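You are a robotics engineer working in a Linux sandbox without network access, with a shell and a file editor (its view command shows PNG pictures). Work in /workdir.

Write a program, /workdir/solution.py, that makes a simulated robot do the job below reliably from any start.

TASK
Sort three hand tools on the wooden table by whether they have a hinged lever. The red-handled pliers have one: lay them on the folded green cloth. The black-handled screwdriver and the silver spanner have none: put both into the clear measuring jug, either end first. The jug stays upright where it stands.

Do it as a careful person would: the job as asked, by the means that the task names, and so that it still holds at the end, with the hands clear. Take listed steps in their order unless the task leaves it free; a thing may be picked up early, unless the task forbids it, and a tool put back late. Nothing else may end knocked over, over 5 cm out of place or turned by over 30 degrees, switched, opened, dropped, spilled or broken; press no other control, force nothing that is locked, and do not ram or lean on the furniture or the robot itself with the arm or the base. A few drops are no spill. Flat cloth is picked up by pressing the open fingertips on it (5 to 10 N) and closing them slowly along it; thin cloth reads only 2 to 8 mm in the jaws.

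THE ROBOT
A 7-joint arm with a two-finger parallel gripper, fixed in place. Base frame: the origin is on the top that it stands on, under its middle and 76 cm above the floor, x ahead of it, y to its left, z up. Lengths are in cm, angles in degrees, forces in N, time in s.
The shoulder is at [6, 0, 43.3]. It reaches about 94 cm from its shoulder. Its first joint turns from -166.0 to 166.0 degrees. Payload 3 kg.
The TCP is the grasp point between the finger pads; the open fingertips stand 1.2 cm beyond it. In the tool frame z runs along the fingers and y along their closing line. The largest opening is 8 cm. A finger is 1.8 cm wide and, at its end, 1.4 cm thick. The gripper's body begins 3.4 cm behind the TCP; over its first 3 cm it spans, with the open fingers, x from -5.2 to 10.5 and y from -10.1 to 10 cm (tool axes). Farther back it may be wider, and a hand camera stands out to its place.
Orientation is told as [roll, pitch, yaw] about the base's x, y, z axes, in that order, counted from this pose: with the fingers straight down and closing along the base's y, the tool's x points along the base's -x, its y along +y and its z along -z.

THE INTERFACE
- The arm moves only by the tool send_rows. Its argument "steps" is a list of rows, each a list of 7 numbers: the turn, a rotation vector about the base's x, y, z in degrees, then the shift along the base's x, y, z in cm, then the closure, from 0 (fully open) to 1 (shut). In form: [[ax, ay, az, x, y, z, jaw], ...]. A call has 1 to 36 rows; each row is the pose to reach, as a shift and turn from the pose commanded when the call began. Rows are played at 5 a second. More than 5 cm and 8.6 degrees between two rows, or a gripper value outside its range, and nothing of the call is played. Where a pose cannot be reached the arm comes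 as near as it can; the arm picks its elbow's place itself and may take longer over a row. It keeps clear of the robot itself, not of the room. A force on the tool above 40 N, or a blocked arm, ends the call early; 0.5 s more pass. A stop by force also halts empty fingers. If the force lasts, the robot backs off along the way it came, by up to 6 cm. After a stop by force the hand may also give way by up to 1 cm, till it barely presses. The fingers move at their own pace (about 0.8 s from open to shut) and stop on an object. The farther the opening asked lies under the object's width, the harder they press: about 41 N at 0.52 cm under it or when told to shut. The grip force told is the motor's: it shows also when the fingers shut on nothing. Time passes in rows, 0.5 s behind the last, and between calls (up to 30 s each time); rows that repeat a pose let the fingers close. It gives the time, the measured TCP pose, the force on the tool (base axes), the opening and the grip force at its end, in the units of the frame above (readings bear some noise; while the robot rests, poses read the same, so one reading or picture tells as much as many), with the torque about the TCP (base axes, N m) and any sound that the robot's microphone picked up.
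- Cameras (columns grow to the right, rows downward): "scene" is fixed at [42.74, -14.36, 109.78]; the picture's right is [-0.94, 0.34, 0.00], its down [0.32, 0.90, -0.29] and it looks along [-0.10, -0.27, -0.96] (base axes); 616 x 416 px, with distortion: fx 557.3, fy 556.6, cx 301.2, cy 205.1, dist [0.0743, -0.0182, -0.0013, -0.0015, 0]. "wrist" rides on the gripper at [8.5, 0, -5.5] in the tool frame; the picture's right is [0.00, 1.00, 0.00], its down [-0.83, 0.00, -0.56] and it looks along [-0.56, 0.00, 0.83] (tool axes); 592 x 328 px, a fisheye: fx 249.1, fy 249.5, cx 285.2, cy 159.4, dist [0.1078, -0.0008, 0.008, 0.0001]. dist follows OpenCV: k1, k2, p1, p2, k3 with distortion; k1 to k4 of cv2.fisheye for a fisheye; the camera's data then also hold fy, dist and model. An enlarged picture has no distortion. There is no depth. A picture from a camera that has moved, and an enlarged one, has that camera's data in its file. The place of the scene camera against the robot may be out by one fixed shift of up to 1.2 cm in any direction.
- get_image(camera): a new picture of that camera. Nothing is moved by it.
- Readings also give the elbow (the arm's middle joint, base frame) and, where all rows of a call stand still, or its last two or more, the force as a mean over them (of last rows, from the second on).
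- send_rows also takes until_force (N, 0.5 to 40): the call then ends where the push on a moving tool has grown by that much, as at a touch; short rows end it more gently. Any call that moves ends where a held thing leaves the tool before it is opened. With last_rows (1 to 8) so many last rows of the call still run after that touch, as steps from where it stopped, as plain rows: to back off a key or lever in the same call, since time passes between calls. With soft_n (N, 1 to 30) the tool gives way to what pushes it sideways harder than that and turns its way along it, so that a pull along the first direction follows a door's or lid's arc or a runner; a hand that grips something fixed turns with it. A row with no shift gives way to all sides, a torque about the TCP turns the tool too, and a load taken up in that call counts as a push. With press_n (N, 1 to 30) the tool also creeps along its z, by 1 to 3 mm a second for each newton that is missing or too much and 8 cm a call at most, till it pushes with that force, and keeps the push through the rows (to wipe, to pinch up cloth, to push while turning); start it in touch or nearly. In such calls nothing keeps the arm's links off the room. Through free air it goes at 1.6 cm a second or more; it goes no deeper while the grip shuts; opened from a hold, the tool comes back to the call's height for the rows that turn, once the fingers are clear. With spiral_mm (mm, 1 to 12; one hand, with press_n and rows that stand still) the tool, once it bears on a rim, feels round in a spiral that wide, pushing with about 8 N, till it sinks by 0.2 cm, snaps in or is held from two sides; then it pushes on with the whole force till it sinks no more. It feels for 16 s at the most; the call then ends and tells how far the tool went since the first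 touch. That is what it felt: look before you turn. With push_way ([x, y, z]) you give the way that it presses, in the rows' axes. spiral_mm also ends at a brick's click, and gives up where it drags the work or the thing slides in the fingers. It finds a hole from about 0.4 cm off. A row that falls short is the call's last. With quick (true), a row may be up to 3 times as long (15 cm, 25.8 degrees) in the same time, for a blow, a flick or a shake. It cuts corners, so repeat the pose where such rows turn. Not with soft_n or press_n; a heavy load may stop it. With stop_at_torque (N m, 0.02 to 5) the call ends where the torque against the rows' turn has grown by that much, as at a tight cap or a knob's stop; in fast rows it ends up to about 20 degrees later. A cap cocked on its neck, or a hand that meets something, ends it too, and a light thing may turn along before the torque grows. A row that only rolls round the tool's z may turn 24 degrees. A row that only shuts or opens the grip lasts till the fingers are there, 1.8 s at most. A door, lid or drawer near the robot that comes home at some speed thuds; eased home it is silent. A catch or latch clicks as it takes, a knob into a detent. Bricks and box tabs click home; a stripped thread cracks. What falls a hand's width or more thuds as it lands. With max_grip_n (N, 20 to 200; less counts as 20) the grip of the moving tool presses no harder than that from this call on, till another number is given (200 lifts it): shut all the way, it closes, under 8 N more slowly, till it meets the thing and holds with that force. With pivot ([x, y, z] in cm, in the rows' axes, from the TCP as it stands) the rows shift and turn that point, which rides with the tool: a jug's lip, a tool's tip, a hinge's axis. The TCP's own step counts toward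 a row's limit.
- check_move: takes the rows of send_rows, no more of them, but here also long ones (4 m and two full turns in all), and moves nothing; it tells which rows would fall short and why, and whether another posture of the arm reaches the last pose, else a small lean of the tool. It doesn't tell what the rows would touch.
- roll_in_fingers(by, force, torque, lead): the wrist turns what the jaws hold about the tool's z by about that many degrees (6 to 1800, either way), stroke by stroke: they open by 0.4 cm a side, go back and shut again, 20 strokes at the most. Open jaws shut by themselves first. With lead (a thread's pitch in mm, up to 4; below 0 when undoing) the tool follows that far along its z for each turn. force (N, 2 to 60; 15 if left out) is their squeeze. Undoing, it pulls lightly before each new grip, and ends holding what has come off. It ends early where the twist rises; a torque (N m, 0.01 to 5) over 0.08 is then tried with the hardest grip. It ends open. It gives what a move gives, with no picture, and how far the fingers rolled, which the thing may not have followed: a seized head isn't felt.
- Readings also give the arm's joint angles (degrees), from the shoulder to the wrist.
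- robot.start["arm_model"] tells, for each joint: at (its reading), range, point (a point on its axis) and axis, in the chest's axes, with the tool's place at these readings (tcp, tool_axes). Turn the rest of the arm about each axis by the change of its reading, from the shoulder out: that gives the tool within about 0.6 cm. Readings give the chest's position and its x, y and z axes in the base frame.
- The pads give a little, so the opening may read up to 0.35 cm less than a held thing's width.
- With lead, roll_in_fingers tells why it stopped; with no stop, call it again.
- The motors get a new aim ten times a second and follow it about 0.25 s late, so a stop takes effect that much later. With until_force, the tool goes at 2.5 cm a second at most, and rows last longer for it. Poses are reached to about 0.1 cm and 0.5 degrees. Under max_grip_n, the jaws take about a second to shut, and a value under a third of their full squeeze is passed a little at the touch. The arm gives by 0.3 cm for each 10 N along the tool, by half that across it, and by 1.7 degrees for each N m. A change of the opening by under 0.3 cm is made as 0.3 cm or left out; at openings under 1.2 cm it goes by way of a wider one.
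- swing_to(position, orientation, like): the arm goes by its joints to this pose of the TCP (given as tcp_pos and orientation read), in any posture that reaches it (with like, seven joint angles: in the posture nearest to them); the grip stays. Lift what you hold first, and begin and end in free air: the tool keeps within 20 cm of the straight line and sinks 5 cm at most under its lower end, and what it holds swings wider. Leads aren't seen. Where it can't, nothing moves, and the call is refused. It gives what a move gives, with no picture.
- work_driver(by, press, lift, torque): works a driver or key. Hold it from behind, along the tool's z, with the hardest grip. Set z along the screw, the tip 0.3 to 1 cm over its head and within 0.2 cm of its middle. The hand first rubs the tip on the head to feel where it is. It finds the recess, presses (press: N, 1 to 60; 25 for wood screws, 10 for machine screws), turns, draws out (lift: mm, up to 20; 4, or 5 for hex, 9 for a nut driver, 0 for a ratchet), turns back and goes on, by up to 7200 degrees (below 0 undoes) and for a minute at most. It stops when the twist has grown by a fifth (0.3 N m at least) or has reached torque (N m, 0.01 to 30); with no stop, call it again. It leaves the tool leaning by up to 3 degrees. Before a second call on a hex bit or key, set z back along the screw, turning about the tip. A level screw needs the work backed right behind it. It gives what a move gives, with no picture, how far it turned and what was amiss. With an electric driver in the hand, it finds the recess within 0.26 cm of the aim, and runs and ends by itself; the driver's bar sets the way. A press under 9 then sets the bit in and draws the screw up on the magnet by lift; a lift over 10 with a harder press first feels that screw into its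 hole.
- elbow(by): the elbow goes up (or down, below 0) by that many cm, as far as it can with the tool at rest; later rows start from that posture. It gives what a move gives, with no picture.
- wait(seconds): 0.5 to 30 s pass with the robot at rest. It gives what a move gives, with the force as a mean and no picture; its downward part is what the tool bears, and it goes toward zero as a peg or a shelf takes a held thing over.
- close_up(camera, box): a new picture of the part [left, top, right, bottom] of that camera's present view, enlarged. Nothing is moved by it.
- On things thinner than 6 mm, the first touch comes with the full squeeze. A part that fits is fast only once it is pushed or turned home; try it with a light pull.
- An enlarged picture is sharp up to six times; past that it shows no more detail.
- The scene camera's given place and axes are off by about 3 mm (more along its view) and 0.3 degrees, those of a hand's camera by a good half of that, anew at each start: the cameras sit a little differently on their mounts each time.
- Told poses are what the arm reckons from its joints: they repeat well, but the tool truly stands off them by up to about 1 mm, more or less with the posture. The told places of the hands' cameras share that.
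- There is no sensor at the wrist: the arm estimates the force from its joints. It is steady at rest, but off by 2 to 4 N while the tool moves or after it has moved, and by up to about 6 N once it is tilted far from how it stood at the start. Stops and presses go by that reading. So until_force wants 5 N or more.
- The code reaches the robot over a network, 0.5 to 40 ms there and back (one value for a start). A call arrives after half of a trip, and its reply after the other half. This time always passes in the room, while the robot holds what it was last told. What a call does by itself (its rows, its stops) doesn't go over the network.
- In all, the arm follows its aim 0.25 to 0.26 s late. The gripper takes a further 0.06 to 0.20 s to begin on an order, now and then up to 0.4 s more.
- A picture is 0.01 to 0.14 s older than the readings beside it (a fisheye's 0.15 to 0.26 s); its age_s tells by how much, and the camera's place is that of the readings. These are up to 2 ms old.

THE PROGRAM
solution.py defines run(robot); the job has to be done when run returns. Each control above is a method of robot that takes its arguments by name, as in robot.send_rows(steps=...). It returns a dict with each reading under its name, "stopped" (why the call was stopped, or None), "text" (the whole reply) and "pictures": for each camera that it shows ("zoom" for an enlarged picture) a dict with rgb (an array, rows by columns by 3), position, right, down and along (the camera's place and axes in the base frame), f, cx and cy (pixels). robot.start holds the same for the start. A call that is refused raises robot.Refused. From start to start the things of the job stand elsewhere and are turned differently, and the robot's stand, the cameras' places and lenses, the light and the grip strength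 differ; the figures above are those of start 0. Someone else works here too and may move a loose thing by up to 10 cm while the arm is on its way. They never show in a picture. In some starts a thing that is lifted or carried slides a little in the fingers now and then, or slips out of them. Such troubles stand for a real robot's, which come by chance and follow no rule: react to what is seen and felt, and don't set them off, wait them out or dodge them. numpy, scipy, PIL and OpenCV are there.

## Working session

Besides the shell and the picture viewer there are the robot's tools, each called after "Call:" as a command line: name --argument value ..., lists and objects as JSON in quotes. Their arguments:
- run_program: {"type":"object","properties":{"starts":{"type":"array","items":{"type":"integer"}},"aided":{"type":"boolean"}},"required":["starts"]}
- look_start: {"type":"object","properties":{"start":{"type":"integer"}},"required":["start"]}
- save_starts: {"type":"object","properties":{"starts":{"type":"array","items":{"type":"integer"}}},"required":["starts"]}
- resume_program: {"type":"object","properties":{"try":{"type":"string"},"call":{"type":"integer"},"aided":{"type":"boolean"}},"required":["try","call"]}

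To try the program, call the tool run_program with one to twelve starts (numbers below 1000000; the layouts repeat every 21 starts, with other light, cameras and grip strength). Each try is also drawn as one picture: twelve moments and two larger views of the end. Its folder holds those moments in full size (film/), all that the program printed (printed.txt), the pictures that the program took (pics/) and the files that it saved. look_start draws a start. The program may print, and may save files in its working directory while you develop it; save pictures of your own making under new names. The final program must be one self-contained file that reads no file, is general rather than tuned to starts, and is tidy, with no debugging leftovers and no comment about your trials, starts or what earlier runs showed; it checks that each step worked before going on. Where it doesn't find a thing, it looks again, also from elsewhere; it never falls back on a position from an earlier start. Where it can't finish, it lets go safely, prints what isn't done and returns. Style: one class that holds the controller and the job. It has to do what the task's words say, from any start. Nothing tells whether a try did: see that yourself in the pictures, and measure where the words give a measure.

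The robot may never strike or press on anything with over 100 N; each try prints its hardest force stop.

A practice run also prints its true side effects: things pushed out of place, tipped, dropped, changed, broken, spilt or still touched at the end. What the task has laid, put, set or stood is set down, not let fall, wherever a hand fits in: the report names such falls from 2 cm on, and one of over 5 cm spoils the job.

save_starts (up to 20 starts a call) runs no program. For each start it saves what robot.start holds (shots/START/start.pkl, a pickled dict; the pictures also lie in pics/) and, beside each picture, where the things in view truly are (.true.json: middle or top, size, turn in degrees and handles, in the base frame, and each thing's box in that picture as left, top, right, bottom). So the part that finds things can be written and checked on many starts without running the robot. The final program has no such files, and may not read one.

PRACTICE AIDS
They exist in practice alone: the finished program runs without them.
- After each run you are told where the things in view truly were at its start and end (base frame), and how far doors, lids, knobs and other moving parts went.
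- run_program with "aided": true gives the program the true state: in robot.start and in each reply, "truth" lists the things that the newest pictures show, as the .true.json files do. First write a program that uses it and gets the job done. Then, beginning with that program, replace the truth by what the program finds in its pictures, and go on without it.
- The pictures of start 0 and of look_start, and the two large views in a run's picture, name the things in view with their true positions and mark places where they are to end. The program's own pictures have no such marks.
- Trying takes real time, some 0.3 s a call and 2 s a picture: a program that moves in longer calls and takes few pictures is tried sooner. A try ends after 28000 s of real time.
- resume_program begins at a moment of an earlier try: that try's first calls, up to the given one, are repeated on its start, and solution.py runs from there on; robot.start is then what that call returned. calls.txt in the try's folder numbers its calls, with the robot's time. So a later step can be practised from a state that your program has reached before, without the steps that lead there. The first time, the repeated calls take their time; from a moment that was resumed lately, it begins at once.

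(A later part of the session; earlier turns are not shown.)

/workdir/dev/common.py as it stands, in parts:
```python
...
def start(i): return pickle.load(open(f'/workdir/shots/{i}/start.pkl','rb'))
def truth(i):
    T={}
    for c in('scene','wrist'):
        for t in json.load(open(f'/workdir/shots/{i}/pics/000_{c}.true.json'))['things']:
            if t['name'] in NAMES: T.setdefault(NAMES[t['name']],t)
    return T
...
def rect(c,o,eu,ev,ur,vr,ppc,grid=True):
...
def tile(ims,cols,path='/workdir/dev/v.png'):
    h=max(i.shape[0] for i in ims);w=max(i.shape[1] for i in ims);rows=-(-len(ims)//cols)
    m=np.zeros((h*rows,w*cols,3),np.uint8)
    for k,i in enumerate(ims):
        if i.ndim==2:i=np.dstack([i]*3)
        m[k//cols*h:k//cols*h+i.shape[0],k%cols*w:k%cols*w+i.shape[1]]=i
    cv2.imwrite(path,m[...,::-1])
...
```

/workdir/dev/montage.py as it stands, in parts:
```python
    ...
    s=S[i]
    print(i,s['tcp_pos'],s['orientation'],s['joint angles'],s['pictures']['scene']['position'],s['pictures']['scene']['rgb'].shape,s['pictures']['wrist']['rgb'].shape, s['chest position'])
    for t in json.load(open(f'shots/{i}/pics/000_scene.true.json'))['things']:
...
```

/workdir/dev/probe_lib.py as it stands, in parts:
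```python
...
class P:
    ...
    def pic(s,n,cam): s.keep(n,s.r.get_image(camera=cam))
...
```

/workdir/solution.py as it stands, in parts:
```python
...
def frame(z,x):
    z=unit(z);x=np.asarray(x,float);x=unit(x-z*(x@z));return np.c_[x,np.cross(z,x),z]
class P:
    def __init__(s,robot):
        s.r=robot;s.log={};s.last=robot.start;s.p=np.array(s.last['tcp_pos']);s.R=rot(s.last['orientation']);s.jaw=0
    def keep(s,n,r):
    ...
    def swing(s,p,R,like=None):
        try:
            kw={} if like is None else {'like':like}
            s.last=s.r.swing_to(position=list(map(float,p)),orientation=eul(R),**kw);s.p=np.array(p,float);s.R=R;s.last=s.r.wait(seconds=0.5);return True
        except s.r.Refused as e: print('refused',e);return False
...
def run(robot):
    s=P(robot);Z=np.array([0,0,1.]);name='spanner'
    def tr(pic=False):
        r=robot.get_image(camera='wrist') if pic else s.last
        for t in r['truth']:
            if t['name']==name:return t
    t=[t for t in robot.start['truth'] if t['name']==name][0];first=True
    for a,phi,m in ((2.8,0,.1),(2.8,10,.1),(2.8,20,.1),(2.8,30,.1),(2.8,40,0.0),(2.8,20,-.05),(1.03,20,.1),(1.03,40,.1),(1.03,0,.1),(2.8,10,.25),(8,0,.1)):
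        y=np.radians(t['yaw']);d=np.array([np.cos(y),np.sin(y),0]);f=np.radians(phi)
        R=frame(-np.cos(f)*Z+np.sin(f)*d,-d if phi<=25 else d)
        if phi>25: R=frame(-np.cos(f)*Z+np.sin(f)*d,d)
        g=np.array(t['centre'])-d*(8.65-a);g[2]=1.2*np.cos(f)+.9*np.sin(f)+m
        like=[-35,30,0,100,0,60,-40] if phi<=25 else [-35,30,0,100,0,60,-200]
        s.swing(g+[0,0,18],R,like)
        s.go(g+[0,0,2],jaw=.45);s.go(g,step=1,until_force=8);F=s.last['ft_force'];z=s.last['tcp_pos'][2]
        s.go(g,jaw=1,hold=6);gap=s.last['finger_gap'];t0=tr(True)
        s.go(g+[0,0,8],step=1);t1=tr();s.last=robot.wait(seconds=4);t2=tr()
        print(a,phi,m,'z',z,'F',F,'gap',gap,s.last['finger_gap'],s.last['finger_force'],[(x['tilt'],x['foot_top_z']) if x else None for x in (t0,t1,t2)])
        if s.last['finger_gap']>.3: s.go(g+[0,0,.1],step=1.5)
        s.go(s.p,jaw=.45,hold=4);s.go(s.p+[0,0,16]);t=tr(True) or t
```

```bash
cd /workdir
cd dev; python3 -c "
from common import *
ims=[]
for i in (2,7,10,8,4,20):
    c=start(i)['pictures']['scene'];ims.append(rect(c,[0,0,10],[1,0,0],[0,-1,0],(-35,40),(-35,35),6,False))
    for x in range(-30,41,10):
        for y in range(-30,31,10): cv2.circle(ims[-1],(int((x+35)*6),int((35-y)*6)),2,(255,255,0) if (x,y)!=(0,0) else (255,0,0),-1)
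tile(ims,3)
"
```

```text
(no output)
```

View /workdir/dev/v.png

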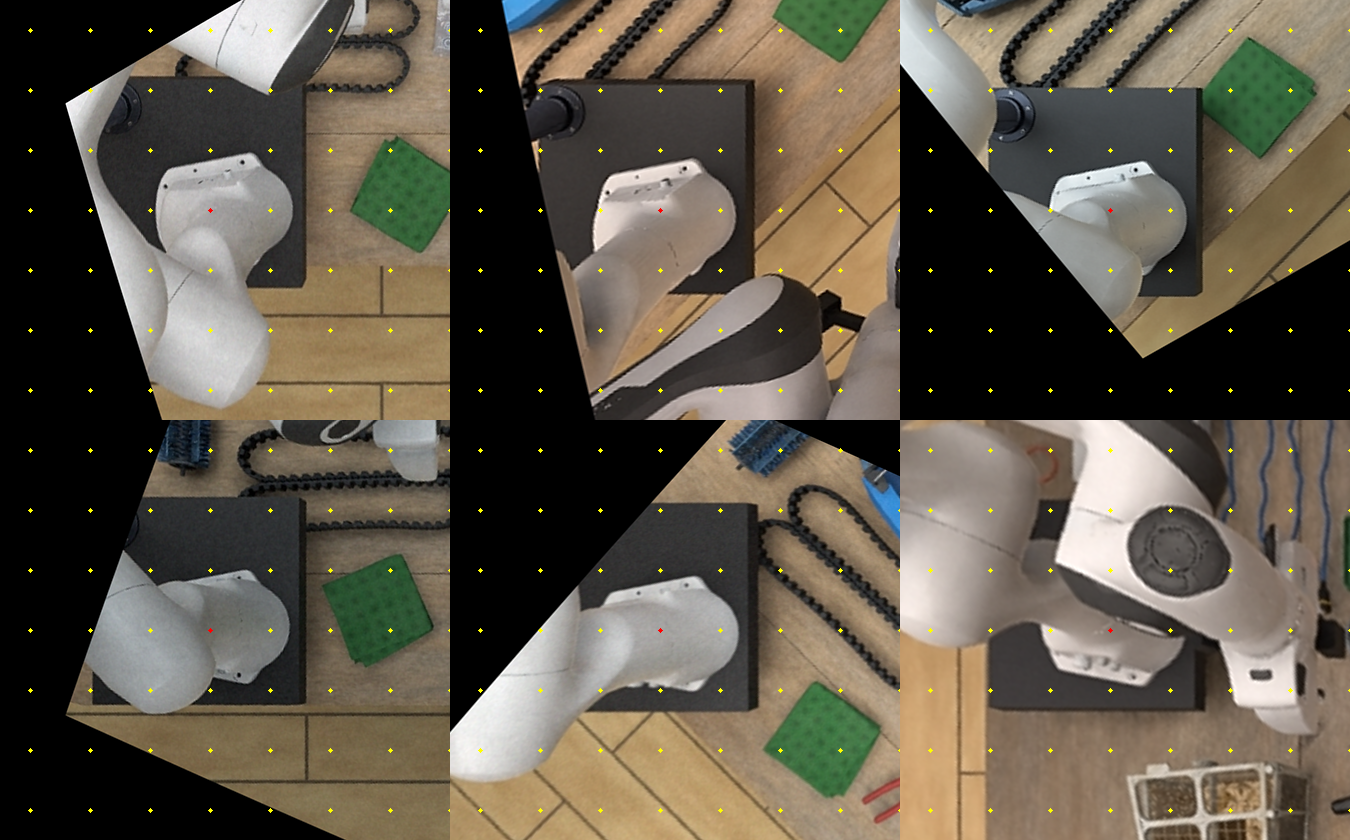

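```bash
cd /workdir
mkdir -p dev/src; cat > dev/src/10_head.py <<'E'
"""Lay the pliers on the green cloth; put the spanner and the screwdriver into the jug.

Lengths are in cm and angles in degrees. A thing's pose is (x, y, yaw) on the table, a hand pose
is a position and a rotation matrix whose columns are the tool's axes, all in the base frame.
"""
import itertools

import cv2
import numpy as np
from scipy import ndimage
from scipy.spatial.transform import Rotation

UP = np.array([0.0, 0.0, 1.0])
FINGERS_DOWN = np.diag([-1.0, 1.0, -1.0])
MAX_OPENING = 8.0

# The hand as boxes (low corner, high corner) in the tool frame; fingers from their pad's face.
HAND_BOXES = [((-2.1, -10.2, -10.5), (2.1, 10.2, -3.4)), ((-5.2, -1.7, -11.0), (-2.1, 1.7, -4.6)),
              ((7.5, -1.5, -8.4), (10.7, 1.5, -4.8)), ((2.1, -0.6, -10.0), (7.5, 0.6, -7.0)),
              ((-4.5, -4.5, -18.0), (4.5, 4.5, -10.5)), ((0.0, -9.0, -15.5), (8.5, 0.0, -11.0))]
FINGER_BOXES = [((-0.9, 0.0, -0.8), (0.9, 1.4, 1.2)), ((-1.05, 0.4, -3.4), (1.05, 2.6, -0.8))]
# The robot's stand (plate, post) as boxes in the base frame.
STAND_BOXES = [((-20.0, -13.2, 6.0), (15.2, 21.7, 10.0)), ((-19.0, 13.0, 10.0), (-13.0, 19.0, 150.0))]

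JUG_HEIGHT, JUG_RIM, JUG_FOOT, JUG_FLOOR = 14.5, 5.95, 5.0, 0.4
JUG_SPOUT, JUG_HANDLE, JUG_HANDLE_TOP = 7.3, 10.1, 13.6
# Half length, half width and height of the things that lie flat.
SIZES = {"pliers": (8.6, 2.55, 1.6), "screwdriver": (9.45, 1.55, 2.75),
         "spanner": (8.65, 1.45, 0.9), "cloth": (8.05, 8.4, 2.1)}

# The grid on which the clutter is mapped: its low corner and its cells of 1 cm.
GRID_LOW, GRID_SHAPE = np.array([-30.0, -110.0, 0.0]), (150, 220, 48)


def unit(v):
    v = np.asarray(v, float)
    return v / (np.linalg.norm(v, axis=-1, keepdims=True) + 1e-12)


def heading(yaw):
    """The level unit vector(s) at a yaw."""
    a = np.radians(yaw)
    return np.stack([np.cos(a), np.sin(a), np.zeros_like(a)], -1)


def bearing(v):
    return np.degrees(np.arctan2(v[..., 1], v[..., 0]))


def wrap(angle, period=360.0):
    return (angle + period / 2) % period - period / 2


def turn(axis, angle):
    """Rotation matrices about an axis, one for each angle."""
    vectors = np.radians(np.asarray(angle, float))[..., None] * np.asarray(axis, float)
    return Rotation.from_rotvec(vectors.reshape(-1, 3)).as_matrix().reshape(vectors.shape + (3,))


def aim(yaw, tilt):
    """Hand axes with the camera behind the fingers as seen along yaw, the fingers tilted ahead."""
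    return turn(UP, yaw) @ turn([0, -1, 0], tilt) @ FINGERS_DOWN


def placed(points, position, axes):
    """Local points (m, 3) in the base frame, for any stack of frames."""
    return points @ np.swapaxes(axes, -1, -2) + np.asarray(position)[..., None, :]


def frame_of(pose):
    """Position and axes of poses (..., 3) on the table."""
    pose = np.asarray(pose, float)
    return pose * [1, 1, 0], turn(UP, pose[..., 2])


def combinations(*values):
    """One flat array for each list of values, so that every combination occurs once."""
    return [a.ravel() for a in np.meshgrid(*values, indexing="ij")]


def box_skin(low, high, spacing):
    ticks = [np.linspace(a, b, int(np.ceil((b - a) / spacing)) + 1) for a, b in zip(low, high)]
    points = np.stack(combinations(*ticks), -1)
    return points[(np.isclose(points, low) | np.isclose(points, high)).any(1)]


def box_distance(points, low, high):
    beyond = np.maximum(np.subtract(low, points), np.subtract(points, high))
    return np.linalg.norm(np.maximum(beyond, 0), axis=-1) + np.minimum(beyond.max(-1), 0)


def hand_boxes(opening):
    boxes = list(HAND_BOXES)
    for (x0, y0, z0), (x1, y1, z1) in FINGER_BOXES:
        boxes.append(((x0, y0 + opening / 2, z0), (x1, y1 + opening / 2, z1)))
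        boxes.append(((x0, -y1 - opening / 2, z0), (x1, -y0 - opening / 2, z1)))
    return boxes


def hand_points(opening, spacing=2.0):
    return np.vstack([box_skin(low, high, spacing) for low, high in hand_boxes(opening)])


def project(view, points):
    """Pixel places (..., 2) of points in a picture; far outside for those that it cannot show."""
    x, y, z = np.moveaxis((points - view["position"])
                          @ np.array([view["right"], view["down"], view["along"]]).T, -1, 0)
    k = view.get("dist")
    if view.get("model") == "fisheye":
        r = np.hypot(x, y) + 1e-9
        t = np.arctan2(r, z)
        gain = t * np.polyval([*k[3::-1], 1.0], t * t) / r
        a, b, shown = x * gain, y * gain, t < 1.0
    else:
        a, b = x / np.maximum(z, 1e-3), y / np.maximum(z, 1e-3)
        r2 = a * a + b * b
        shown = r2 < 3.0
        if k is not None:
            r2 = np.minimum(r2, 3.0)
            gain = 1 + r2 * (k[0] + r2 * (k[1] + r2 * k[4]))
            a, b = (a * gain + 2 * k[2] * a * b + k[3] * (r2 + 2 * a * a),
                    b * gain + 2 * k[3] * a * b + k[2] * (r2 + 2 * b * b))
    pixels = np.stack([view["cx"] + view["f"] * a, view["cy"] + view.get("fy", view["f"]) * b], -1)
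    return np.where(shown[..., None], pixels, -1000.0).astype(np.float32)
E
cat > dev/src/30_class.py <<'E'


class ToolSorter:
    """The controller and the job."""

    def __init__(self, robot):
        self.robot = robot
        self.reading = robot.start
        self.position, self.axes = self.measured_pose()
        self.opening = MAX_OPENING
        model = robot.start["arm_model"]
        self.model = {key: np.array(value, float) for key, value in model.items()}
        self.shoulder = self.model["point"][0] + robot.start["chest position"]
        self.low_limits, self.high_limits = (self.model["range"] + [8, -8]).T.copy()
        self.low_limits[[1, 3, 5]] = -55, 34, 10
        self.things = {}
        self.held = None
        self.seen_free = np.zeros(GRID_SHAPE, bool)
        self.seen_blocked = np.zeros(GRID_SHAPE, bool)
        self.clutter_distance = np.full(GRID_SHAPE, 50.0, np.float32)

    # ------------------------------------------------------------------ the arm's kinematics

    def forward(self, joints):
        """For postures (n, 7): the TCP, the hand's axes, and a point and the axis of each joint."""
        axes = np.tile(np.eye(3), (len(joints), 1, 1))
        shift = np.tile(np.array(self.robot.start["chest position"], float), (len(joints), 1))
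        pivots, directions = [], []
        for point, axis, change in zip(self.model["point"], unit(self.model["axis"]),
                                       (joints - self.model["at"]).T):
            pivots.append(axes @ point + shift)
            directions.append(axes @ axis)
            axes = axes @ turn(axis, change)
            shift = pivots[-1] - axes @ point
        hand = Rotation.from_matrix(self.model["tool_axes"].T).as_matrix()
        return axes @ self.model["tcp"] + shift, axes @ hand, np.stack(pivots, 1), np.stack(directions, 1)

    def refine(self, joints, position, axes, rounds=40):
        """Postures near the given ones for these hand poses, and whether each reaches its pose."""
        joints = np.clip(joints, self.low_limits, self.high_limits)
        for done in range(rounds + 1):
            tcp, hand, pivots, directions = self.forward(joints)
            twist = Rotation.from_matrix(axes @ hand.swapaxes(1, 2)).as_rotvec()
            error = np.hstack([position - tcp, 25 * twist])
            size = np.linalg.norm(error, axis=1, keepdims=True)
            if done == rounds:
                return joints, size[:, 0] < 0.1
            error *= np.minimum(1, 12 / (size + 1e-9))
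            jacobian = np.concatenate([np.cross(directions, tcp[:, None] - pivots), 25 * directions], 2)
            wish = np.zeros_like(joints)
            if done < rounds - 10:
                wish[:, 2] = -0.2 * np.radians(joints[:, 2])
            free = np.ones_like(joints)
            for _ in range(2):
                usable = jacobian * free[..., None]
                rest = error - np.einsum("nj,nji->ni", wish, usable)
                weights = np.linalg.solve(usable.swapaxes(1, 2) @ usable + 2 * np.eye(6), rest[..., None])
                step = np.degrees(wish * free + (usable @ weights)[..., 0])
                free *= ~((joints <= self.low_limits) & (step < 0) | (joints >= self.high_limits) & (step > 0))
            joints = np.clip(joints + step, self.low_limits, self.high_limits)

    def postures(self, position, axes, near):
        """The best posture for each hand pose and its cost (infinite where there is none).

        A posture costs more the farther it lies from the posture `near`, the more its elbow is
        swung aside and the closer it comes to a joint's limit.
        """
        count = len(position)
        wrists = (-100, 0, 100)
        position, axes = np.tile(position, (len(wrists), 1)), np.tile(axes, (len(wrists), 1, 1))
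        offset = position - 21 * axes[:, :, 2] - self.shoulder
        stretch = np.clip(np.hypot(offset[:, 0], offset[:, 1]), 20, 72)
        joints = np.zeros((len(position), 7))
        joints[:, 0], joints[:, 4], joints[:, 5] = bearing(offset), np.repeat(wrists, count), 55
        joints[:, 1], joints[:, 3] = 1.3 * stretch - 35, 190 - 1.6 * stretch
        roll = self.forward(joints)[1].swapaxes(1, 2) @ axes
        roll = np.degrees(np.arctan2(roll[:, 1, 0] - roll[:, 0, 1], roll[:, 0, 0] + roll[:, 1, 1]))
        middle = self.model["range"][6].mean()
        joints[:, 6] = middle + wrap(roll - middle)
        joints, reached = self.refine(joints, position, axes)
        slack = np.minimum(joints - self.low_limits, self.high_limits - joints)
        travel = np.abs(joints - np.tile(np.broadcast_to(near, (count, 7)), (len(wrists), 1)))
        cost = (travel.sum(1) / 400 + (joints[:, 2] / 45) ** 2
                + 0.6 * (np.maximum(0, 1 - slack / 12) ** 2).sum(1))
        cost[~reached | (self.arm_clearance(joints) < 1.0)] = np.inf
        best = cost.reshape(-1, count).argmin(0) * count + np.arange(count)
        return joints[best], cost[best]

    # ------------------------------------------------------------------ room to move

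    def thing_distance(self, name, points):
        """Distance of points from a thing; the jug counts as solid, with its handle all round."""
        position, axes = frame_of(self.things[name])
        local = (points - position) @ axes
        if name == "jug":
            section = np.stack([np.hypot(local[..., 0], local[..., 1]), local[..., 2]], -1)
            return box_distance(section, (-JUG_HANDLE, -5), (JUG_HANDLE, JUG_HEIGHT))
        length, width, height = SIZES[name]
        return box_distance(local, (-length, -width, -5), (length, width, height))

    def clearance(self, points, ignore=()):
        """Distance of points from the clutter, the stand and the known things; not from the table."""
        cells = np.moveaxis(points - GRID_LOW, -1, 0)
        distance = ndimage.map_coordinates(self.clutter_distance, cells, order=1, mode="nearest")
        for low, high in STAND_BOXES:
            distance = np.minimum(distance, box_distance(points, low, high))
        for name in self.things:
            if name not in ignore:
                distance = np.minimum(distance, self.thing_distance(name, points))
        return distance

    def arm_clearance(self, joints):
        """How far the elbow, forearm and wrist stay from everything, the robot's column included."""
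        tcp, hand, pivots, _ = self.forward(joints)
        elbow, wrist, along = pivots[:, 3], pivots[:, 4], hand[:, :, 2]
        centres = np.stack([elbow + (wrist - elbow) * part for part in (0, 0.3, 0.6, 0.8, 1)]
                           + [tcp - along * back for back in (14, 21, 27)], 1)
        distance = np.minimum(self.clearance(centres), centres[..., 2])
        column = centres[:, 3:] - self.shoulder
        column[..., 2] = np.maximum(column[..., 2], 0)
        distance[:, 3:] = np.minimum(distance[:, 3:], np.linalg.norm(column, axis=-1) - 10)
        return (distance - [9, 8, 8, 8, 7, 5, 5.5, 5.5]).min(1)

    # ------------------------------------------------------------------ moving

    @property
    def joints(self):
        return np.array(self.reading["joint angles"], float)

    def measured_pose(self):
        turned = Rotation.from_euler("xyz", self.reading["orientation"], degrees=True).as_matrix()
        return np.array(self.reading["tcp_pos"], float), turned @ FINGERS_DOWN

    def rows(self, positions, axes):
        turns = Rotation.from_matrix(axes @ self.axes.T).as_rotvec(degrees=True)
        closure = np.full(len(turns), 1 - self.opening / MAX_OPENING)
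        return np.column_stack([turns, positions - self.position, closure]).tolist()

    def follow(self, positions, axes, pace=4.0, **options):
        """Go through hand poses at `pace` cm a row, starting and ending softly; True on arrival."""
        positions = np.vstack([self.position, positions])
        turns = Rotation.from_matrix(np.concatenate([self.axes[None], np.reshape(axes, (-1, 3, 3))]))
        steps = (turns[1:] * turns[:-1].inv()).as_rotvec()
        lengths = np.maximum(np.linalg.norm(np.diff(positions, axis=0), axis=1),
                             32 * np.linalg.norm(steps, axis=1)) + 1e-6
        marks = np.concatenate([[0], np.cumsum(lengths)])
        for begin, end in itertools.pairwise(np.linspace(0, marks[-1], int(marks[-1] / pace / 22) + 2)):
            count = int(np.ceil((end - begin) / pace)) + 2
            speeds = np.minimum(np.minimum(np.arange(count), np.arange(count)[::-1]) + 1, 2.5)
            parts = np.append(np.cumsum(speeds) / speeds.sum(), [1.0, 1.0])
            place = np.interp(begin + parts * (end - begin), marks, np.arange(len(marks)))
            leg = np.minimum(place.astype(int), len(steps) - 1)
            part = (place - leg)[:, None]
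            way = positions[leg] * (1 - part) + positions[leg + 1] * part
            way_axes = (Rotation.from_rotvec(steps[leg] * part) * turns[leg]).as_matrix()
            self.reading = self.robot.send_rows(steps=self.rows(way, way_axes), **options)
            position, hand = self.measured_pose()
            turned = Rotation.from_matrix(hand @ way_axes[-1].T).magnitude()
            if self.reading["stopped"] or np.linalg.norm(position - way[-1]) > 0.6 or turned > 0.04:
                self.position, self.axes = position, hand
                return False
            self.position, self.axes = way[-1], way_axes[-1]
        return True

    def shift(self, by, pace=3.0, **options):
        return self.follow(self.position + by, self.axes, pace, **options)

    def set_opening(self, opening):
        """Move the fingers and wait for them; gives the gap that is left."""
        self.opening = opening
        self.reading = self.robot.send_rows(steps=self.rows(self.position[None], self.axes[None]) * 6)
        return self.reading["finger_gap"]

    def body_points(self):
        """Points on the hand and on what it holds, in the tool frame."""
        points = hand_points(self.reading["finger_gap"], 3.0)
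        if self.held:
            name, position, axes = self.held
            length, width, height = SIZES[name]
            skin = box_skin((-length, -width, 0), (length, width, height), 2.0)
            points = np.vstack([points, placed(skin, position, axes)])
        return points

    def routes(self, position, axes, goal):
        """Ways to a hand pose with the posture `goal`, each raised over what stands in it.

        The hand turns as it would if the joints went evenly. Its TCP goes straight, which keeps it
        over the table, or else round the robot as the joints take it.
        """
        parts = np.linspace(0, 1, 41)[:, None]
        joints = self.joints + (goal - self.joints) * parts
        arc, way_axes = self.forward(joints)[:2]
        arc += (self.position - arc[0]) * (1 - parts) + (position - arc[-1]) * parts
        way_axes[0], way_axes[-1] = self.axes, axes
        body = self.body_points()
        for bend in (0.0, 0.5, 1.0):
            way = arc * bend + (self.position + (position - self.position) * parts) * (1 - bend)
            points = placed(body, way, way_axes)
            lifts = np.arange(0, 42, 2.0)
            room = np.array([np.minimum(self.clearance(points + UP * lift), points[..., 2] + lift - 3).min(1)
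                             for lift in lifts])
            wanted = np.minimum(4.0, np.minimum(room[0, 0] + 30 * parts, room[0, -1] + 30 * (1 - parts)))
            lift = lifts[(room >= wanted.T - 0.1).argmax(0)]
            lift = (lift * np.maximum(0, 1 - (4 * (parts - parts.T)) ** 2)).max(1)
            way = np.vstack([way + lift[:, None] * UP, position])
            way_axes_all = np.concatenate([way_axes, axes[None]])
            tracked, reached = self.refine(np.vstack([joints, goal]), way, way_axes_all, 15)
            if bend == 1.0 or (reached[3:].all() and self.arm_clearance(tracked[3:]).min() > 0):
                yield way, way_axes_all

    def playable(self, positions, axes):
        """Whether the robot says that it can follow these hand poses from where it is."""
        picks = np.unique(np.linspace(0, len(positions) - 1, 30).round().astype(int))
        try:
            answer = self.robot.check_move(steps=self.rows(positions[picks], axes[picks]))
        except self.robot.Refused:
            return False
        return not answer["text"].startswith("would fall short")

    def travel(self, position, axes, goal, then=None):
        """Go through free air to a hand pose; from there the TCP must be able to go on to `then`."""
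        for way, way_axes in self.routes(position, axes, goal):
            trial = (way, way_axes) if then is None else (np.vstack([way, then]), np.concatenate([way_axes, axes[None]]))
            if self.playable(*trial):
                return self.follow(way, way_axes, 2.8 if self.held else 4.0)
        return False
E
cat > dev/build.sh <<'E'
#!/bin/bash
cd /workdir; cat dev/src/*.py "$@" > solution.py; python3 -m py_compile solution.py && wc -l solution.py; rm -rf __pycache__
E
chmod +x dev/build.sh
cat > dev/p_reach.py <<'E'

def run(robot):
    s=ToolSorter(robot)
    print(robot.check_move(steps=[[0,0,0,1,0,0,0]]))
    print(s.forward(s.joints[None])[0],s.position,(s.forward(s.joints[None])[1][0]-s.axes).round(3).max())
    s.low_limits[3]=20
    for z,yaw,tilt,sign in ((1.6,0,0,1),(1.6,0,20,1),(1.6,180,-25,1),(2,180,-40,1),(17.5,180,-50,1),(17.5,200,-65,1),(17.5,205,-80,1)):
        R=aim(yaw,tilt);p0=np.array([76.,0,30])
        q,c=s.postures(p0[None],R[None],s.joints)
        ok=s.travel(p0,R,q[0])
        print(z,yaw,tilt,ok,'plan',q[0].round(),'real',s.joints.round())
        rs=np.arange(78,101,.25);P=np.c_[rs,0*rs,0*rs+z]
        qq,cc=s.postures(P,np.tile(R,(len(rs),1,1)),s.joints)
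        rs2=np.arange(80,98,.5);P2=np.c_[rs2,0*rs2,0*rs2+z]
        t=robot.check_move(steps=s.rows(P2,np.tile(R,(len(rs2),1,1))))['text']
        import re;k=int(re.search(r'rows? (\d+)',t).group(1))-1
        i=np.isfinite(cc).nonzero()[0][-1];j=np.abs(rs-rs2[k-1]).argmin()
        print('   mine',rs[i],'theirs',rs2[k-1],'q4 there',qq[j].round(),t[:150])
E
dev/build.sh dev/p_reach.py
```

```text
368 solution.py
```

Call:
run_program --starts '[9]'

```text
start 9: the program ran to its end; ended at 19 s after 25 calls; force stops 0; side effects: none; picture: runs/007_start9/film.png
truly, at the start (base frame, cm): pliers middle [69.0, 9.0, 0.8], turned -163.0 degrees; folded cleaning cloth middle [29.2, -4.5, 1.0], turned -103.0 degrees; cross-head screwdriver middle [53.5, 15.1, 1.4], turned 90.0 degrees; measuring jug middle [99.1, 2.6, 7.3], turned 0.0 degrees; spanner middle [80.8, -7.9, 0.4], turned -1.0 degrees
truly, at the end (base frame, cm): pliers middle [69.0, 9.0, 0.8], turned -163.0 degrees; folded cleaning cloth middle [29.2, -4.5, 1.0], turned -103.0 degrees; cross-head screwdriver middle [53.5, 15.1, 1.4], turned 90.0 degrees; measuring jug middle [99.1, 2.6, 7.3], turned 0.0 degrees; spanner middle [80.8, -7.9, 0.4], turned -1.0 degrees; ball bearing middle [81.5, 20.4, 0.8], turned 0.0 degrees; yellow parts tray middle [85.0, 22.0, 1.1], turned 0.0 degrees; ball bearing middle [88.6, 20.6, 0.8], turned 0.0 degrees; ball bearing middle [85.4, 24.0, 0.8], turned 0.0 degrees; pan-head screw middle [97.5, 19.5, 0.9], turned 8.0 degrees; pan-head screw middle [97.7, 24.1, 0.9], turned -10.0 degrees; red parts tray middle [100.5, 22.0, 1.1], turned 0.0 degrees
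{'stopped': None, 'text': 'every row is in reach', 'every row is in reach': '', 'pictures': {}}
[[ 47.71476249 -13.40700532  44.37957255]] [ 47.76 -13.37  44.41] 0.001
1.6 0 0 True plan [-0. 34.  0. 89. -0. 57. -0.] real [-5. 34.  6. 89. -4. 57.  2.]
   mine 83.5 theirs 83.5 q4 there [-1. 89.  4. 33. -5. 58.  1.] would fall short: row 9, 10, 11, 12, 13, 14, 15, 16, 17, 18, 19, 20, 21, 22, 23, 24, 25, 26, 27, 28, 29, 30, 31, 32, 33, 34, 35, 36 (row 9: the arm is
1.6 0 20 True plan [ -5.  27.   5. 108.  -5.  25.   3.] real [ -6.  27.   6. 108.  -6.  25.   4.]
   mine 88.5 theirs 89.0 q4 there [ 0. 91. -0. 36.  0. 33. -0.] would fall short: row 20, 21, 22, 23, 24, 25, 26, 27, 28, 29, 30, 31, 32, 33, 34, 35, 36 (row 20: the arm is stretched; short by 0.8 cm and 0.0 degree
1.6 180 -25 True plan [  -7.   26.    7.  111.   -8.   17. -174.] real [ -36.   33.   38.  109.  -43.   24. -151.]
   mine 89.25 theirs 89.5 q4 there [  -0.   91.   -0.   38.    0.   26. -180.] would fall short: row 21, 22, 23, 24, 25, 26, 27, 28, 29, 30, 31, 32, 33, 34, 35, 36 (row 21: joint 2 at its end (1 is at the shoulder); short by 0.5 
2 180 -40 True plan [ -39.   35.   36.  109.  -83.   10. -116.] real [ -22.   30.   17.  111.  -68.    2. -123.]
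   mine 87.75 theirs 90.5 q4 there [ -11.   91.   17.   44.  -47.   10. -153.] would fall short: row 23, 24, 25, 26, 27, 28, 29, 30, 31, 32, 33, 34, 35, 36 (row 23: joint 2 at its end (1 is at the shoulder); short by 0.3 cm and 0
17.5 180 -50 True plan [ -42.   37.   39.  105. -123.   10.  -79.] real [ -22.   32.   18.  100. -135.    1.  -57.]
   mine 96.75 theirs 96.5 q4 there [  -7.   87.   15.   34.  -31.   10. -165.] would fall short: row 35, 36 (row 35: the arm is stretched; short by 0.3 cm and 0.0 degrees; no clear posture reaches the last pose from here)
17.5 200 -65 False plan [ -1.  26.  -0. 110. 135.  28.  32.] real [ -22.   32.   18.  100. -135.    1.  -57.]
   mine 96.5 theirs 89.5 q4 there [  0.  62.  -0.  68. 127.  23.  42.] would fall short: row 21, 22, 23, 24, 25, 26, 27, 28, 29, 30, 31, 32, 33, 34, 35, 36 (row 21: the arm is stretched; short by 0.4 cm and 0.0 degrees; n
17.5 205 -80 False plan [ -6.  28.   0. 116. 139.  50.  23.] real [ -22.   32.   18.  100. -135.    1.  -57.]
   mine 96.5 theirs 97.5 q4 there [ -33.   91.   64.   52. -156.   10. -100.] would fall short: row 1, 2, 3, 4, 5, 6, 7, 8, 9, 10, 11, 12, 13, 14, 15, 16, 17, 18, 19, 20, 21, 22, 23, 24, 25, 26, 27, 28, 29, 30, 31, 32, 33, 34, 3
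```

```bash
cd /workdir; python3 - <<'E'
p='dev/src/30_class.py';s=open(p).read()
s=s.replace("-55, 34, 10","-50, 33, 3")
s=s.replace("""        cost = (travel.sum(1) / 400 + (joints[:, 2] / 45) ** 2
""","""        cost = (travel.sum(1) / 400 + (joints[:, 2] / 45) ** 2 + np.maximum(0, 1 - joints[:, 5] / 25)
""")
s=s.replace("""        arc, way_axes = self.forward(joints)[:2]
""","""        if abs(goal[4] - self.joints[4]) > 40:
            # The wrist is kept bent while the forearm rolls; stretched, it could flip either way.
            joints[:, 4] = np.interp(parts[:, 0], [0.12, 0.88], joints[[0, -1], 4])
            joints[:, 5] = np.maximum(joints[:, 5], np.interp(parts[:, 0], [0, 0.15, 0.85, 1],
                                                              [joints[0, 5], 40, 40, joints[-1, 5]]))
        arc, way_axes = self.forward(joints)[:2]
""")
s=s.replace("""        self.things = {}
""","""        self.camera_place = (robot.start["pictures"]["wrist"]["position"] - self.position) @ self.axes
        self.things = {}
""")
s+='''
    def travel_to_best(self, positions, axes, costs, then=None):
        """Go to the cheapest hand pose that can be reached; gives its index, or None."""
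        joints, posture_costs = self.postures(positions, axes, self.joints)
        costs = costs + posture_costs
        for index in np.argsort(costs)[:8]:
            if np.isfinite(costs[index]) and self.travel(positions[index], axes[index], joints[index],
                                                         None if then is None else then[index]):
                return index
        return None

    # ------------------------------------------------------------------ looking

    def picture(self, camera):
        if camera == "wrist":
            self.reading = self.robot.wait(seconds=0.5)
        return dict(self.robot.get_image(camera=camera)["pictures"][camera])

    def hover_over(self, target, distance=48.0):
        """Bring the wrist camera over a point, looking down at it past the fingers."""
        outward = bearing(target - self.shoulder)
        slants, yaws = combinations([0, 12, 24, 36], np.arange(-180, 180, 30))
        axes = turn(heading(outward - 90), slants) @ aim(outward + yaws, -26.0)
        sight = axes @ (turn([0, -1, 0], 26.0) @ UP)
        positions = target - distance * sight - axes @ self.camera_place
        room = self.clearance(placed(self.body_points(), positions, axes)).min(1)
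        return self.travel_to_best(positions, axes, np.where(room > 4, slants / 25, np.inf)) is not None

    def stereo_pictures(self):
        """Three wrist pictures from the corners of a level triangle."""
        views = [self.picture("wrist")]
        outward = bearing(self.position - self.shoulder)
        if np.linalg.norm((self.position - self.shoulder)[:2]) > 50:
            outward += 180
        for yaw in (outward + 35, outward - 90):
            self.shift(heading(yaw) * 11, pace=4.0)
            views.append(self.picture("wrist"))
        return views
'''
open(p,'w').write(s)
E
cat > dev/p_collect.py <<'E'

def run(robot):
    import pickle
    NAMES={'pliers':'pliers','folded cleaning cloth':'cloth','cross-head screwdriver':'screwdriver','measuring jug':'jug','spanner':'spanner'}
    s=ToolSorter(robot);T={NAMES[t['name']]:t for t in robot.start['truth'] if t['name'] in NAMES};out={'T':T,'scene':dict(robot.start['pictures']['scene'])}
    c=out['scene']
    for n,t in T.items():
        px=project(c,np.array(t['centre']));h=c['f']*14/np.linalg.norm(c['position']-t['centre'])
        out['z'+n]=dict(robot.close_up(camera='scene',box=[int(max(0,px[0]-h)),int(max(0,px[1]-h)),int(min(616,px[0]+h)),int(min(416,px[1]+h))])['pictures']['zoom'])
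    s.shift(UP*(48-s.position[2]))
    for n in ('cloth','pliers','jug','spanner','screwdriver'):
        ok=s.hover_over(np.array(T[n]['centre'])*[1,1,0]);q=s.joints
        out[n]=s.stereo_pictures();out['q'+n]=q
        if not ok: print('no hover',n)
    out['truth_end']=s.reading['truth']
    pickle.dump(out,open('log.pkl','wb'))
E
dev/build.sh dev/p_collect.py
```

```text
410 solution.py
```

Call:
run_program --starts '[2,4,15,20]' --aided true

```text
start 2: the program ran to its end; ended at 54 s after 56 calls; force stops 0; side effects: none; picture: runs/008_start2/film.png
truly, at the start (base frame, cm): pliers middle [55.5, 19.9, 0.8], turned -69.0 degrees; folded cleaning cloth middle [31.4, -0.7, 1.0], turned -122.0 degrees; cross-head screwdriver middle [66.7, 51.7, 1.4], turned 84.0 degrees; measuring jug middle [79.8, 2.8, 7.3], turned 175.0 degrees; spanner middle [56.2, -4.1, 0.4], turned -8.0 degrees; right hood latch middle [26.4, 60.0, 34.6], turned to 0.0 degrees (shut 90.0, open 0.0); cleaner hood middle [15.5, 64.0, 23.8], turned to 80.0 degrees (shut 0.0, open 100.0); pump grille middle [15.4, 53.8, 15.6], turned 0.0 degrees; pump impeller middle [15.4, 53.8, 13.8], turned to 0.0 degrees (shut 0.0, open 360.0); pump seal screw middle [15.5, 45.3, 10.6], turned to 0.0 degrees (shut 0.0, open 720.0); filter basket lid middle [48.4, 55.2, 16.5], turned to 10.8 degrees (shut 0.0, open 120.0); front right wheel middle [33.4, 50.2, 7.5], turned to -0.0 degrees (shut 0.0, open 360.0); front right guide roller middle [33.3, 45.8, 2.8], turned to -0.0 degrees (shut 0.0, open 360.0); rear right wheel middle [33.4, 62.8, 7.5], turned to -0.0 degrees (shut 0.0, open 360.0); filter basket catch middle [57.2, 55.9, 16.1], turned to 0.0 degrees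 (shut 90.0, open 0.0); track link middle [29.0, 35.1, 1.4], turned to -0.0 degrees (shut 0.0, open 50.0)
truly, at the end (base frame, cm): pliers middle [55.5, 19.9, 0.8], turned -69.0 degrees; folded cleaning cloth middle [31.4, -0.7, 1.0], turned -122.0 degrees; cross-head screwdriver middle [66.7, 51.7, 1.4], turned 84.0 degrees; measuring jug middle [79.8, 2.8, 7.3], turned 175.0 degrees; spanner middle [56.2, -4.1, 0.4], turned -8.0 degrees; filter basket lid middle [48.4, 55.2, 16.5], turned to 10.8 degrees (shut 0.0, open 120.0); filter basket catch middle [57.2, 55.9, 16.1], turned to 0.0 degrees (shut 90.0, open 0.0); filter basket middle [48.7, 55.0, 7.9], turned 0.0 degrees; front right wheel middle [33.4, 50.2, 7.5], turned to -0.0 degrees (shut 0.0, open 360.0); dead leaf middle [52.8, 51.7, 1.1], turned 12.0 degrees; dead leaf middle [52.8, 48.3, 1.1], turned -15.0 degrees; dead leaf middle [46.3, 52.0, 1.1], turned -10.0 degrees; dead leaf middle [46.0, 48.5, 1.1], turned 20.0 degrees; rear right wheel middle [33.4, 62.8, 7.5], turned to -0.0 degrees (shut 0.0, open 360.0); dead leaf middle [51.6, 60.5, 1.1], turned -50.0 degrees; cleaner hood middle [15.5, 64.0, 23.8], turned to 80.0 degrees (shut 0.0, open 100.0)
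truly, parts that move: right hood latch turns from 90 (shut) to 0 (open) degrees: 0 at the start, 0 to 0 on the way, 0 at the end; cleaner hood turns from 0 (shut) to 100 (open) degrees: 80 at the start, 80 to 80 on the way, 80 at the end; pump impeller turns from 0 (shut) to 360 (open) degrees: 0 at the start, 0 to 0 on the way, 0 at the end; pump seal screw turns from 0 (shut) to 720 (open) degrees: 0 at the start, 0 to 0 on the way, 0 at the end; filter basket lid turns from 0 (shut) to 120 (open) degrees: 10.8 at the start, 10.8 to 10.8 on the way, 10.8 at the end; front right wheel turns from 0 (shut) to 360 (open) degrees: -0 at the start, -0 to -0 on the way, -0 at the end; front right guide roller turns from 0 (shut) to 360 (open) degrees: -0 at the start, -0 to -0 on the way, -0 at the end; rear right wheel turns from 0 (shut) to 360 (open) degrees: -0 at the start, -0 to -0 on the way, -0 at the end

start 4: the program ran to its end; ended at 54 s after 56 calls; force stops 0; side effects: none; picture: runs/008_start4/film.png
truly, at the start (base frame, cm): pliers middle [39.0, -29.5, 0.8], turned 31.0 degrees; folded cleaning cloth middle [23.5, -20.5, 1.0], turned 55.0 degrees; cross-head screwdriver middle [81.9, -13.5, 1.4], turned 35.0 degrees; measuring jug middle [71.5, -64.0, 7.3], turned -66.0 degrees; spanner middle [43.4, -54.2, 0.4], turned -160.0 degrees
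truly, at the end (base frame, cm): pliers middle [39.0, -29.5, 0.8], turned 31.0 degrees; folded cleaning cloth middle [23.5, -20.5, 1.0], turned 55.0 degrees; cross-head screwdriver middle [81.9, -13.5, 1.4], turned 35.0 degrees; measuring jug middle [71.5, -64.0, 7.3], turned -66.0 degrees; spanner middle [43.4, -54.2, 0.4], turned -160.0 degrees; filter basket lid middle [76.8, 1.2, 16.5], turned to 10.8 degrees (shut 0.0, open 120.0); filter basket catch middle [83.5, -4.4, 16.1], turned to 0.0 degrees (shut 90.0, open 0.0); filter basket middle [76.9, 0.9, 7.9], turned -45.0 degrees; front right wheel middle [62.7, 8.3, 7.5], turned to -0.0 degrees (shut 0.0, open 360.0); dead leaf middle [70.4, -1.8, 1.1], turned -25.0 degrees; rear right wheel middle [71.6, 17.2, 7.5], turned to -0.0 degrees (shut 0.0, open 360.0); dead leaf middle [73.0, 0.5, 1.1], turned -55.0 degrees; dead leaf middle [75.0, -6.7, 1.1], turned -60.0 degrees; dead leaf middle [77.4, -4.3, 1.1], turned -33.0 degrees; front right guide roller middle [59.5, 5.3, 2.8], turned to -0.0 degrees (shut 0.0, open 360.0); cleaner hood middle [59.7, 30.8, 23.8], turned to 80.0 degrees (shut 0.0, open 100.0)
truly, parts that move: track link turns from 0 (shut) to 50 (open) degrees: -0 at the start, -0 to -0 on the way, -0 at the end; track link turns from 0 (shut) to 50 (open) degrees: -0 at the start, -0 to -0 on the way, -0 at the end; track link turns from 0 (shut) to 50 (open) degrees: -0 at the start, -0 to -0 on the way, -0 at the end; track link turns from 0 (shut) to 50 (open) degrees: -0 at the start, -0 to -0 on the way, -0 at the end; track link turns from 0 (shut) to 50 (open) degrees: 0 at the start, 0 to 0 on the way, 0 at the end; track link turns from 0 (shut) to 50 (open) degrees: -0 at the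 start, -0 to -0 on the way, -0 at the end; track link turns from 0 (shut) to 50 (open) degrees: 0 at the start, 0 to 0 on the way, 0 at the end; track link turns from 0 (shut) to 50 (open) degrees: 0 at the start, 0 to 0 on the way, 0 at the end

start 15: the program ran to its end; ended at 54 s after 56 calls; force stops 0; side effects: none; picture: runs/008_start15/film.png
truly, at the start (base frame, cm): pliers middle [34.5, 47.7, 0.8], turned 118.0 degrees; folded cleaning cloth middle [18.8, 14.0, 1.0], turned -140.0 degrees; cross-head screwdriver middle [20.4, 82.5, 1.4], turned -56.0 degrees; measuring jug middle [58.3, 71.1, 7.3], turned 49.0 degrees; spanner middle [62.6, 50.3, 0.4], turned 41.0 degrees; right hood latch middle [-16.7, 68.2, 34.6], turned to 0.0 degrees (shut 90.0, open 0.0); left hood latch middle [-32.2, 52.6, 34.6], turned to 0.0 degrees (shut 90.0, open 0.0); pump grille middle [-20.1, 56.0, 15.6], turned 45.0 degrees; filter basket lid middle [2.3, 80.4, 16.5], turned to 10.8 degrees (shut 0.0, open 120.0); pump seal screw middle [-14.0, 50.1, 10.6], turned to 0.0 degrees (shut 0.0, open 720.0); cleaner hood middle [-27.2, 63.3, 23.8], turned to 80.0 degrees (shut 0.0, open 100.0); hood safety button middle [-17.0, 68.5, 15.1], slid to -0.0 (shut 0.0, open 0.3); pump impeller middle [-20.1, 56.0, 13.8], turned to 0.0 degrees (shut 0.0, open 360.0); front right wheel middle [-4.8, 66.2, 7.5], turned to -0.0 degrees (shut 0.0, open 360.0); track link middle [6.6, 53.6, 1.4], turned to 0.0 degrees (shut 0.0, open 50.0); track link middle [2.8, 52.4, 1.4], turned to -0.0 degrees (shut 0.0, open 50.0)
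truly, at the end (base frame, cm): pliers middle [34.5, 47.7, 0.8], turned 118.0 degrees; folded cleaning cloth middle [18.8, 14.0, 1.0], turned -140.0 degrees; cross-head screwdriver middle [20.4, 82.5, 1.4], turned -56.0 degrees; measuring jug middle [58.3, 71.1, 7.3], turned 49.0 degrees; spanner middle [62.6, 50.3, 0.4], turned 41.0 degrees; filter basket lid middle [2.3, 80.4, 16.5], turned to 10.8 degrees (shut 0.0, open 120.0); right hood latch middle [-16.7, 68.2, 34.6], turned to 0.0 degrees (shut 90.0, open 0.0); filter basket catch middle [8.0, 87.0, 16.1], turned to 0.0 degrees (shut 90.0, open 0.0); filter basket middle [2.6, 80.4, 7.9], turned 45.0 degrees; front right wheel middle [-4.8, 66.2, 7.5], turned to -0.0 degrees (shut 0.0, open 360.0); dead leaf middle [5.3, 73.9, 1.1], turned 65.0 degrees; dead leaf middle [10.3, 78.6, 1.1], turned 30.0 degrees; front right guide roller middle [-1.8, 63.0, 2.8], turned to -0.0 degrees (shut 0.0, open 360.0); dead leaf middle [3.1, 76.6, 1.1], turned 35.0 degrees; dead leaf middle [7.9, 81.0, 1.1], turned 57.0 degrees; rear right wheel middle [-13.7, 75.1, 7.5], turned to -0.0 degrees (shut 0.0, open 360.0)
truly, parts that move: right hood latch turns from 90 (shut) to 0 (open) degrees: 0 at the start, 0 to 0 on the way, 0 at the end; left hood latch turns from 90 (shut) to 0 (open) degrees: 0 at the start, 0 to 0 on the way, 0 at the end; filter basket lid turns from 0 (shut) to 120 (open) degrees: 10.8 at the start, 10.8 to 10.8 on the way, 10.8 at the end; pump seal screw turns from 0 (shut) to 720 (open) degrees: 0 at the start, 0 to 0 on the way, 0 at the end; cleaner hood turns from 0 (shut) to 100 (open) degrees: 80 at the start, 80 to 80 on the way, 80 at the end; hood safety button slides from 0 (shut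) to 3 (open) mm: -0 at the start, -0 to -0 on the way, -0 at the end; pump impeller turns from 0 (shut) to 360 (open) degrees: 0 at the start, 0 to 0 on the way, 0 at the end; front right wheel turns from 0 (shut) to 360 (open) degrees: -0 at the start, -0 to -0 on the way, -0 at the end

start 20: the program ran to its end; ended at 54 s after 56 calls; force stops 0; side effects: none; picture: runs/008_start20/film.png
truly, at the start (base frame, cm): pliers middle [86.1, -24.6, 0.8], turned -93.0 degrees; folded cleaning cloth middle [67.1, -52.1, 1.0], turned -178.0 degrees; cross-head screwdriver middle [44.0, -27.3, 1.4], turned 12.0 degrees; measuring jug middle [71.4, 24.4, 7.3], turned 13.0 degrees; spanner middle [65.1, 3.1, 0.4], turned -87.0 degrees; filter basket catch middle [19.1, -22.8, 16.1], turned to 0.0 degrees (shut 90.0, open 0.0); filter basket lid middle [19.8, -31.6, 16.5], turned to 10.8 degrees (shut 0.0, open 120.0); ball bearing middle [54.6, -3.5, 0.8], turned 90.0 degrees; ball bearing middle [51.0, 0.4, 0.8], turned 90.0 degrees; yellow parts tray middle [53.0, 0.0, 1.1], turned 90.0 degrees; spare wheel middle [41.5, 1.5, 0.9], turned 90.0 degrees
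truly, at the end (base frame, cm): pliers middle [86.1, -24.6, 0.8], turned -93.0 degrees; folded cleaning cloth middle [67.1, -52.1, 1.0], turned -178.0 degrees; cross-head screwdriver middle [44.0, -27.3, 1.4], turned 12.0 degrees; measuring jug middle [71.4, 24.4, 7.3], turned 13.0 degrees; spanner middle [65.1, 3.1, 0.4], turned -87.0 degrees; filter basket lid middle [19.8, -31.6, 16.5], turned to 10.8 degrees (shut 0.0, open 120.0); right hood latch middle [15.0, -53.6, 34.6], turned to 0.0 degrees (shut 90.0, open 0.0); bagged ball bearing middle [48.4, -38.4, 0.5], turned 129.0 degrees; zip bag of bearings middle [44.9, -39.0, 0.4]; bagged ball bearing middle [46.0, -40.1, 0.5], turned 90.0 degrees; bagged ball bearing middle [48.5, -40.9, 0.5], turned 110.0 degrees; track link middle [45.1, -47.2, 1.4], turned to 0.0 degrees (shut 0.0, open 50.0); track link middle [41.8, -47.5, 1.4], turned to 0.0 degrees (shut 0.0, open 50.0); front right wheel middle [24.8, -46.6, 7.5], turned to -0.0 degrees (shut 0.0, open 360.0); track link middle [50.8, -48.9, 1.4], turned to 0.0 degrees (shut 0.0, open 50.0); filter basket middle [20.0, -31.3, 7.9], turned 90.0 degrees
truly, parts that move: filter basket catch turns from 90 (shut) to 0 (open) degrees: 0 at the start, 0 to 0 on the way, 0 at the end; filter basket lid turns from 0 (shut) to 120 (open) degrees: 10.8 at the start, 10.8 to 10.8 on the way, 10.8 at the end; track link turns from 0 (shut) to 50 (open) degrees: -0 at the start, -0 to -0 on the way, -0 at the end; track link turns from 0 (shut) to 50 (open) degrees: -0 at the start, -0 to -0 on the way, -0 at the end; track link turns from 0 (shut) to 50 (open) degrees: -0 at the start, -0 to -0 on the way, -0 at the end; track link turns from 0 (shut) to 50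 (open) degrees: 0 at the start, 0 to 0 on the way, 0 at the end; track link turns from 0 (shut) to 50 (open) degrees: -0 at the start, -0 to -0 on the way, -0 at the end; track link turns from 0 (shut) to 50 (open) degrees: 0 at the start, 0 to 0 on the way, 0 at the end
```

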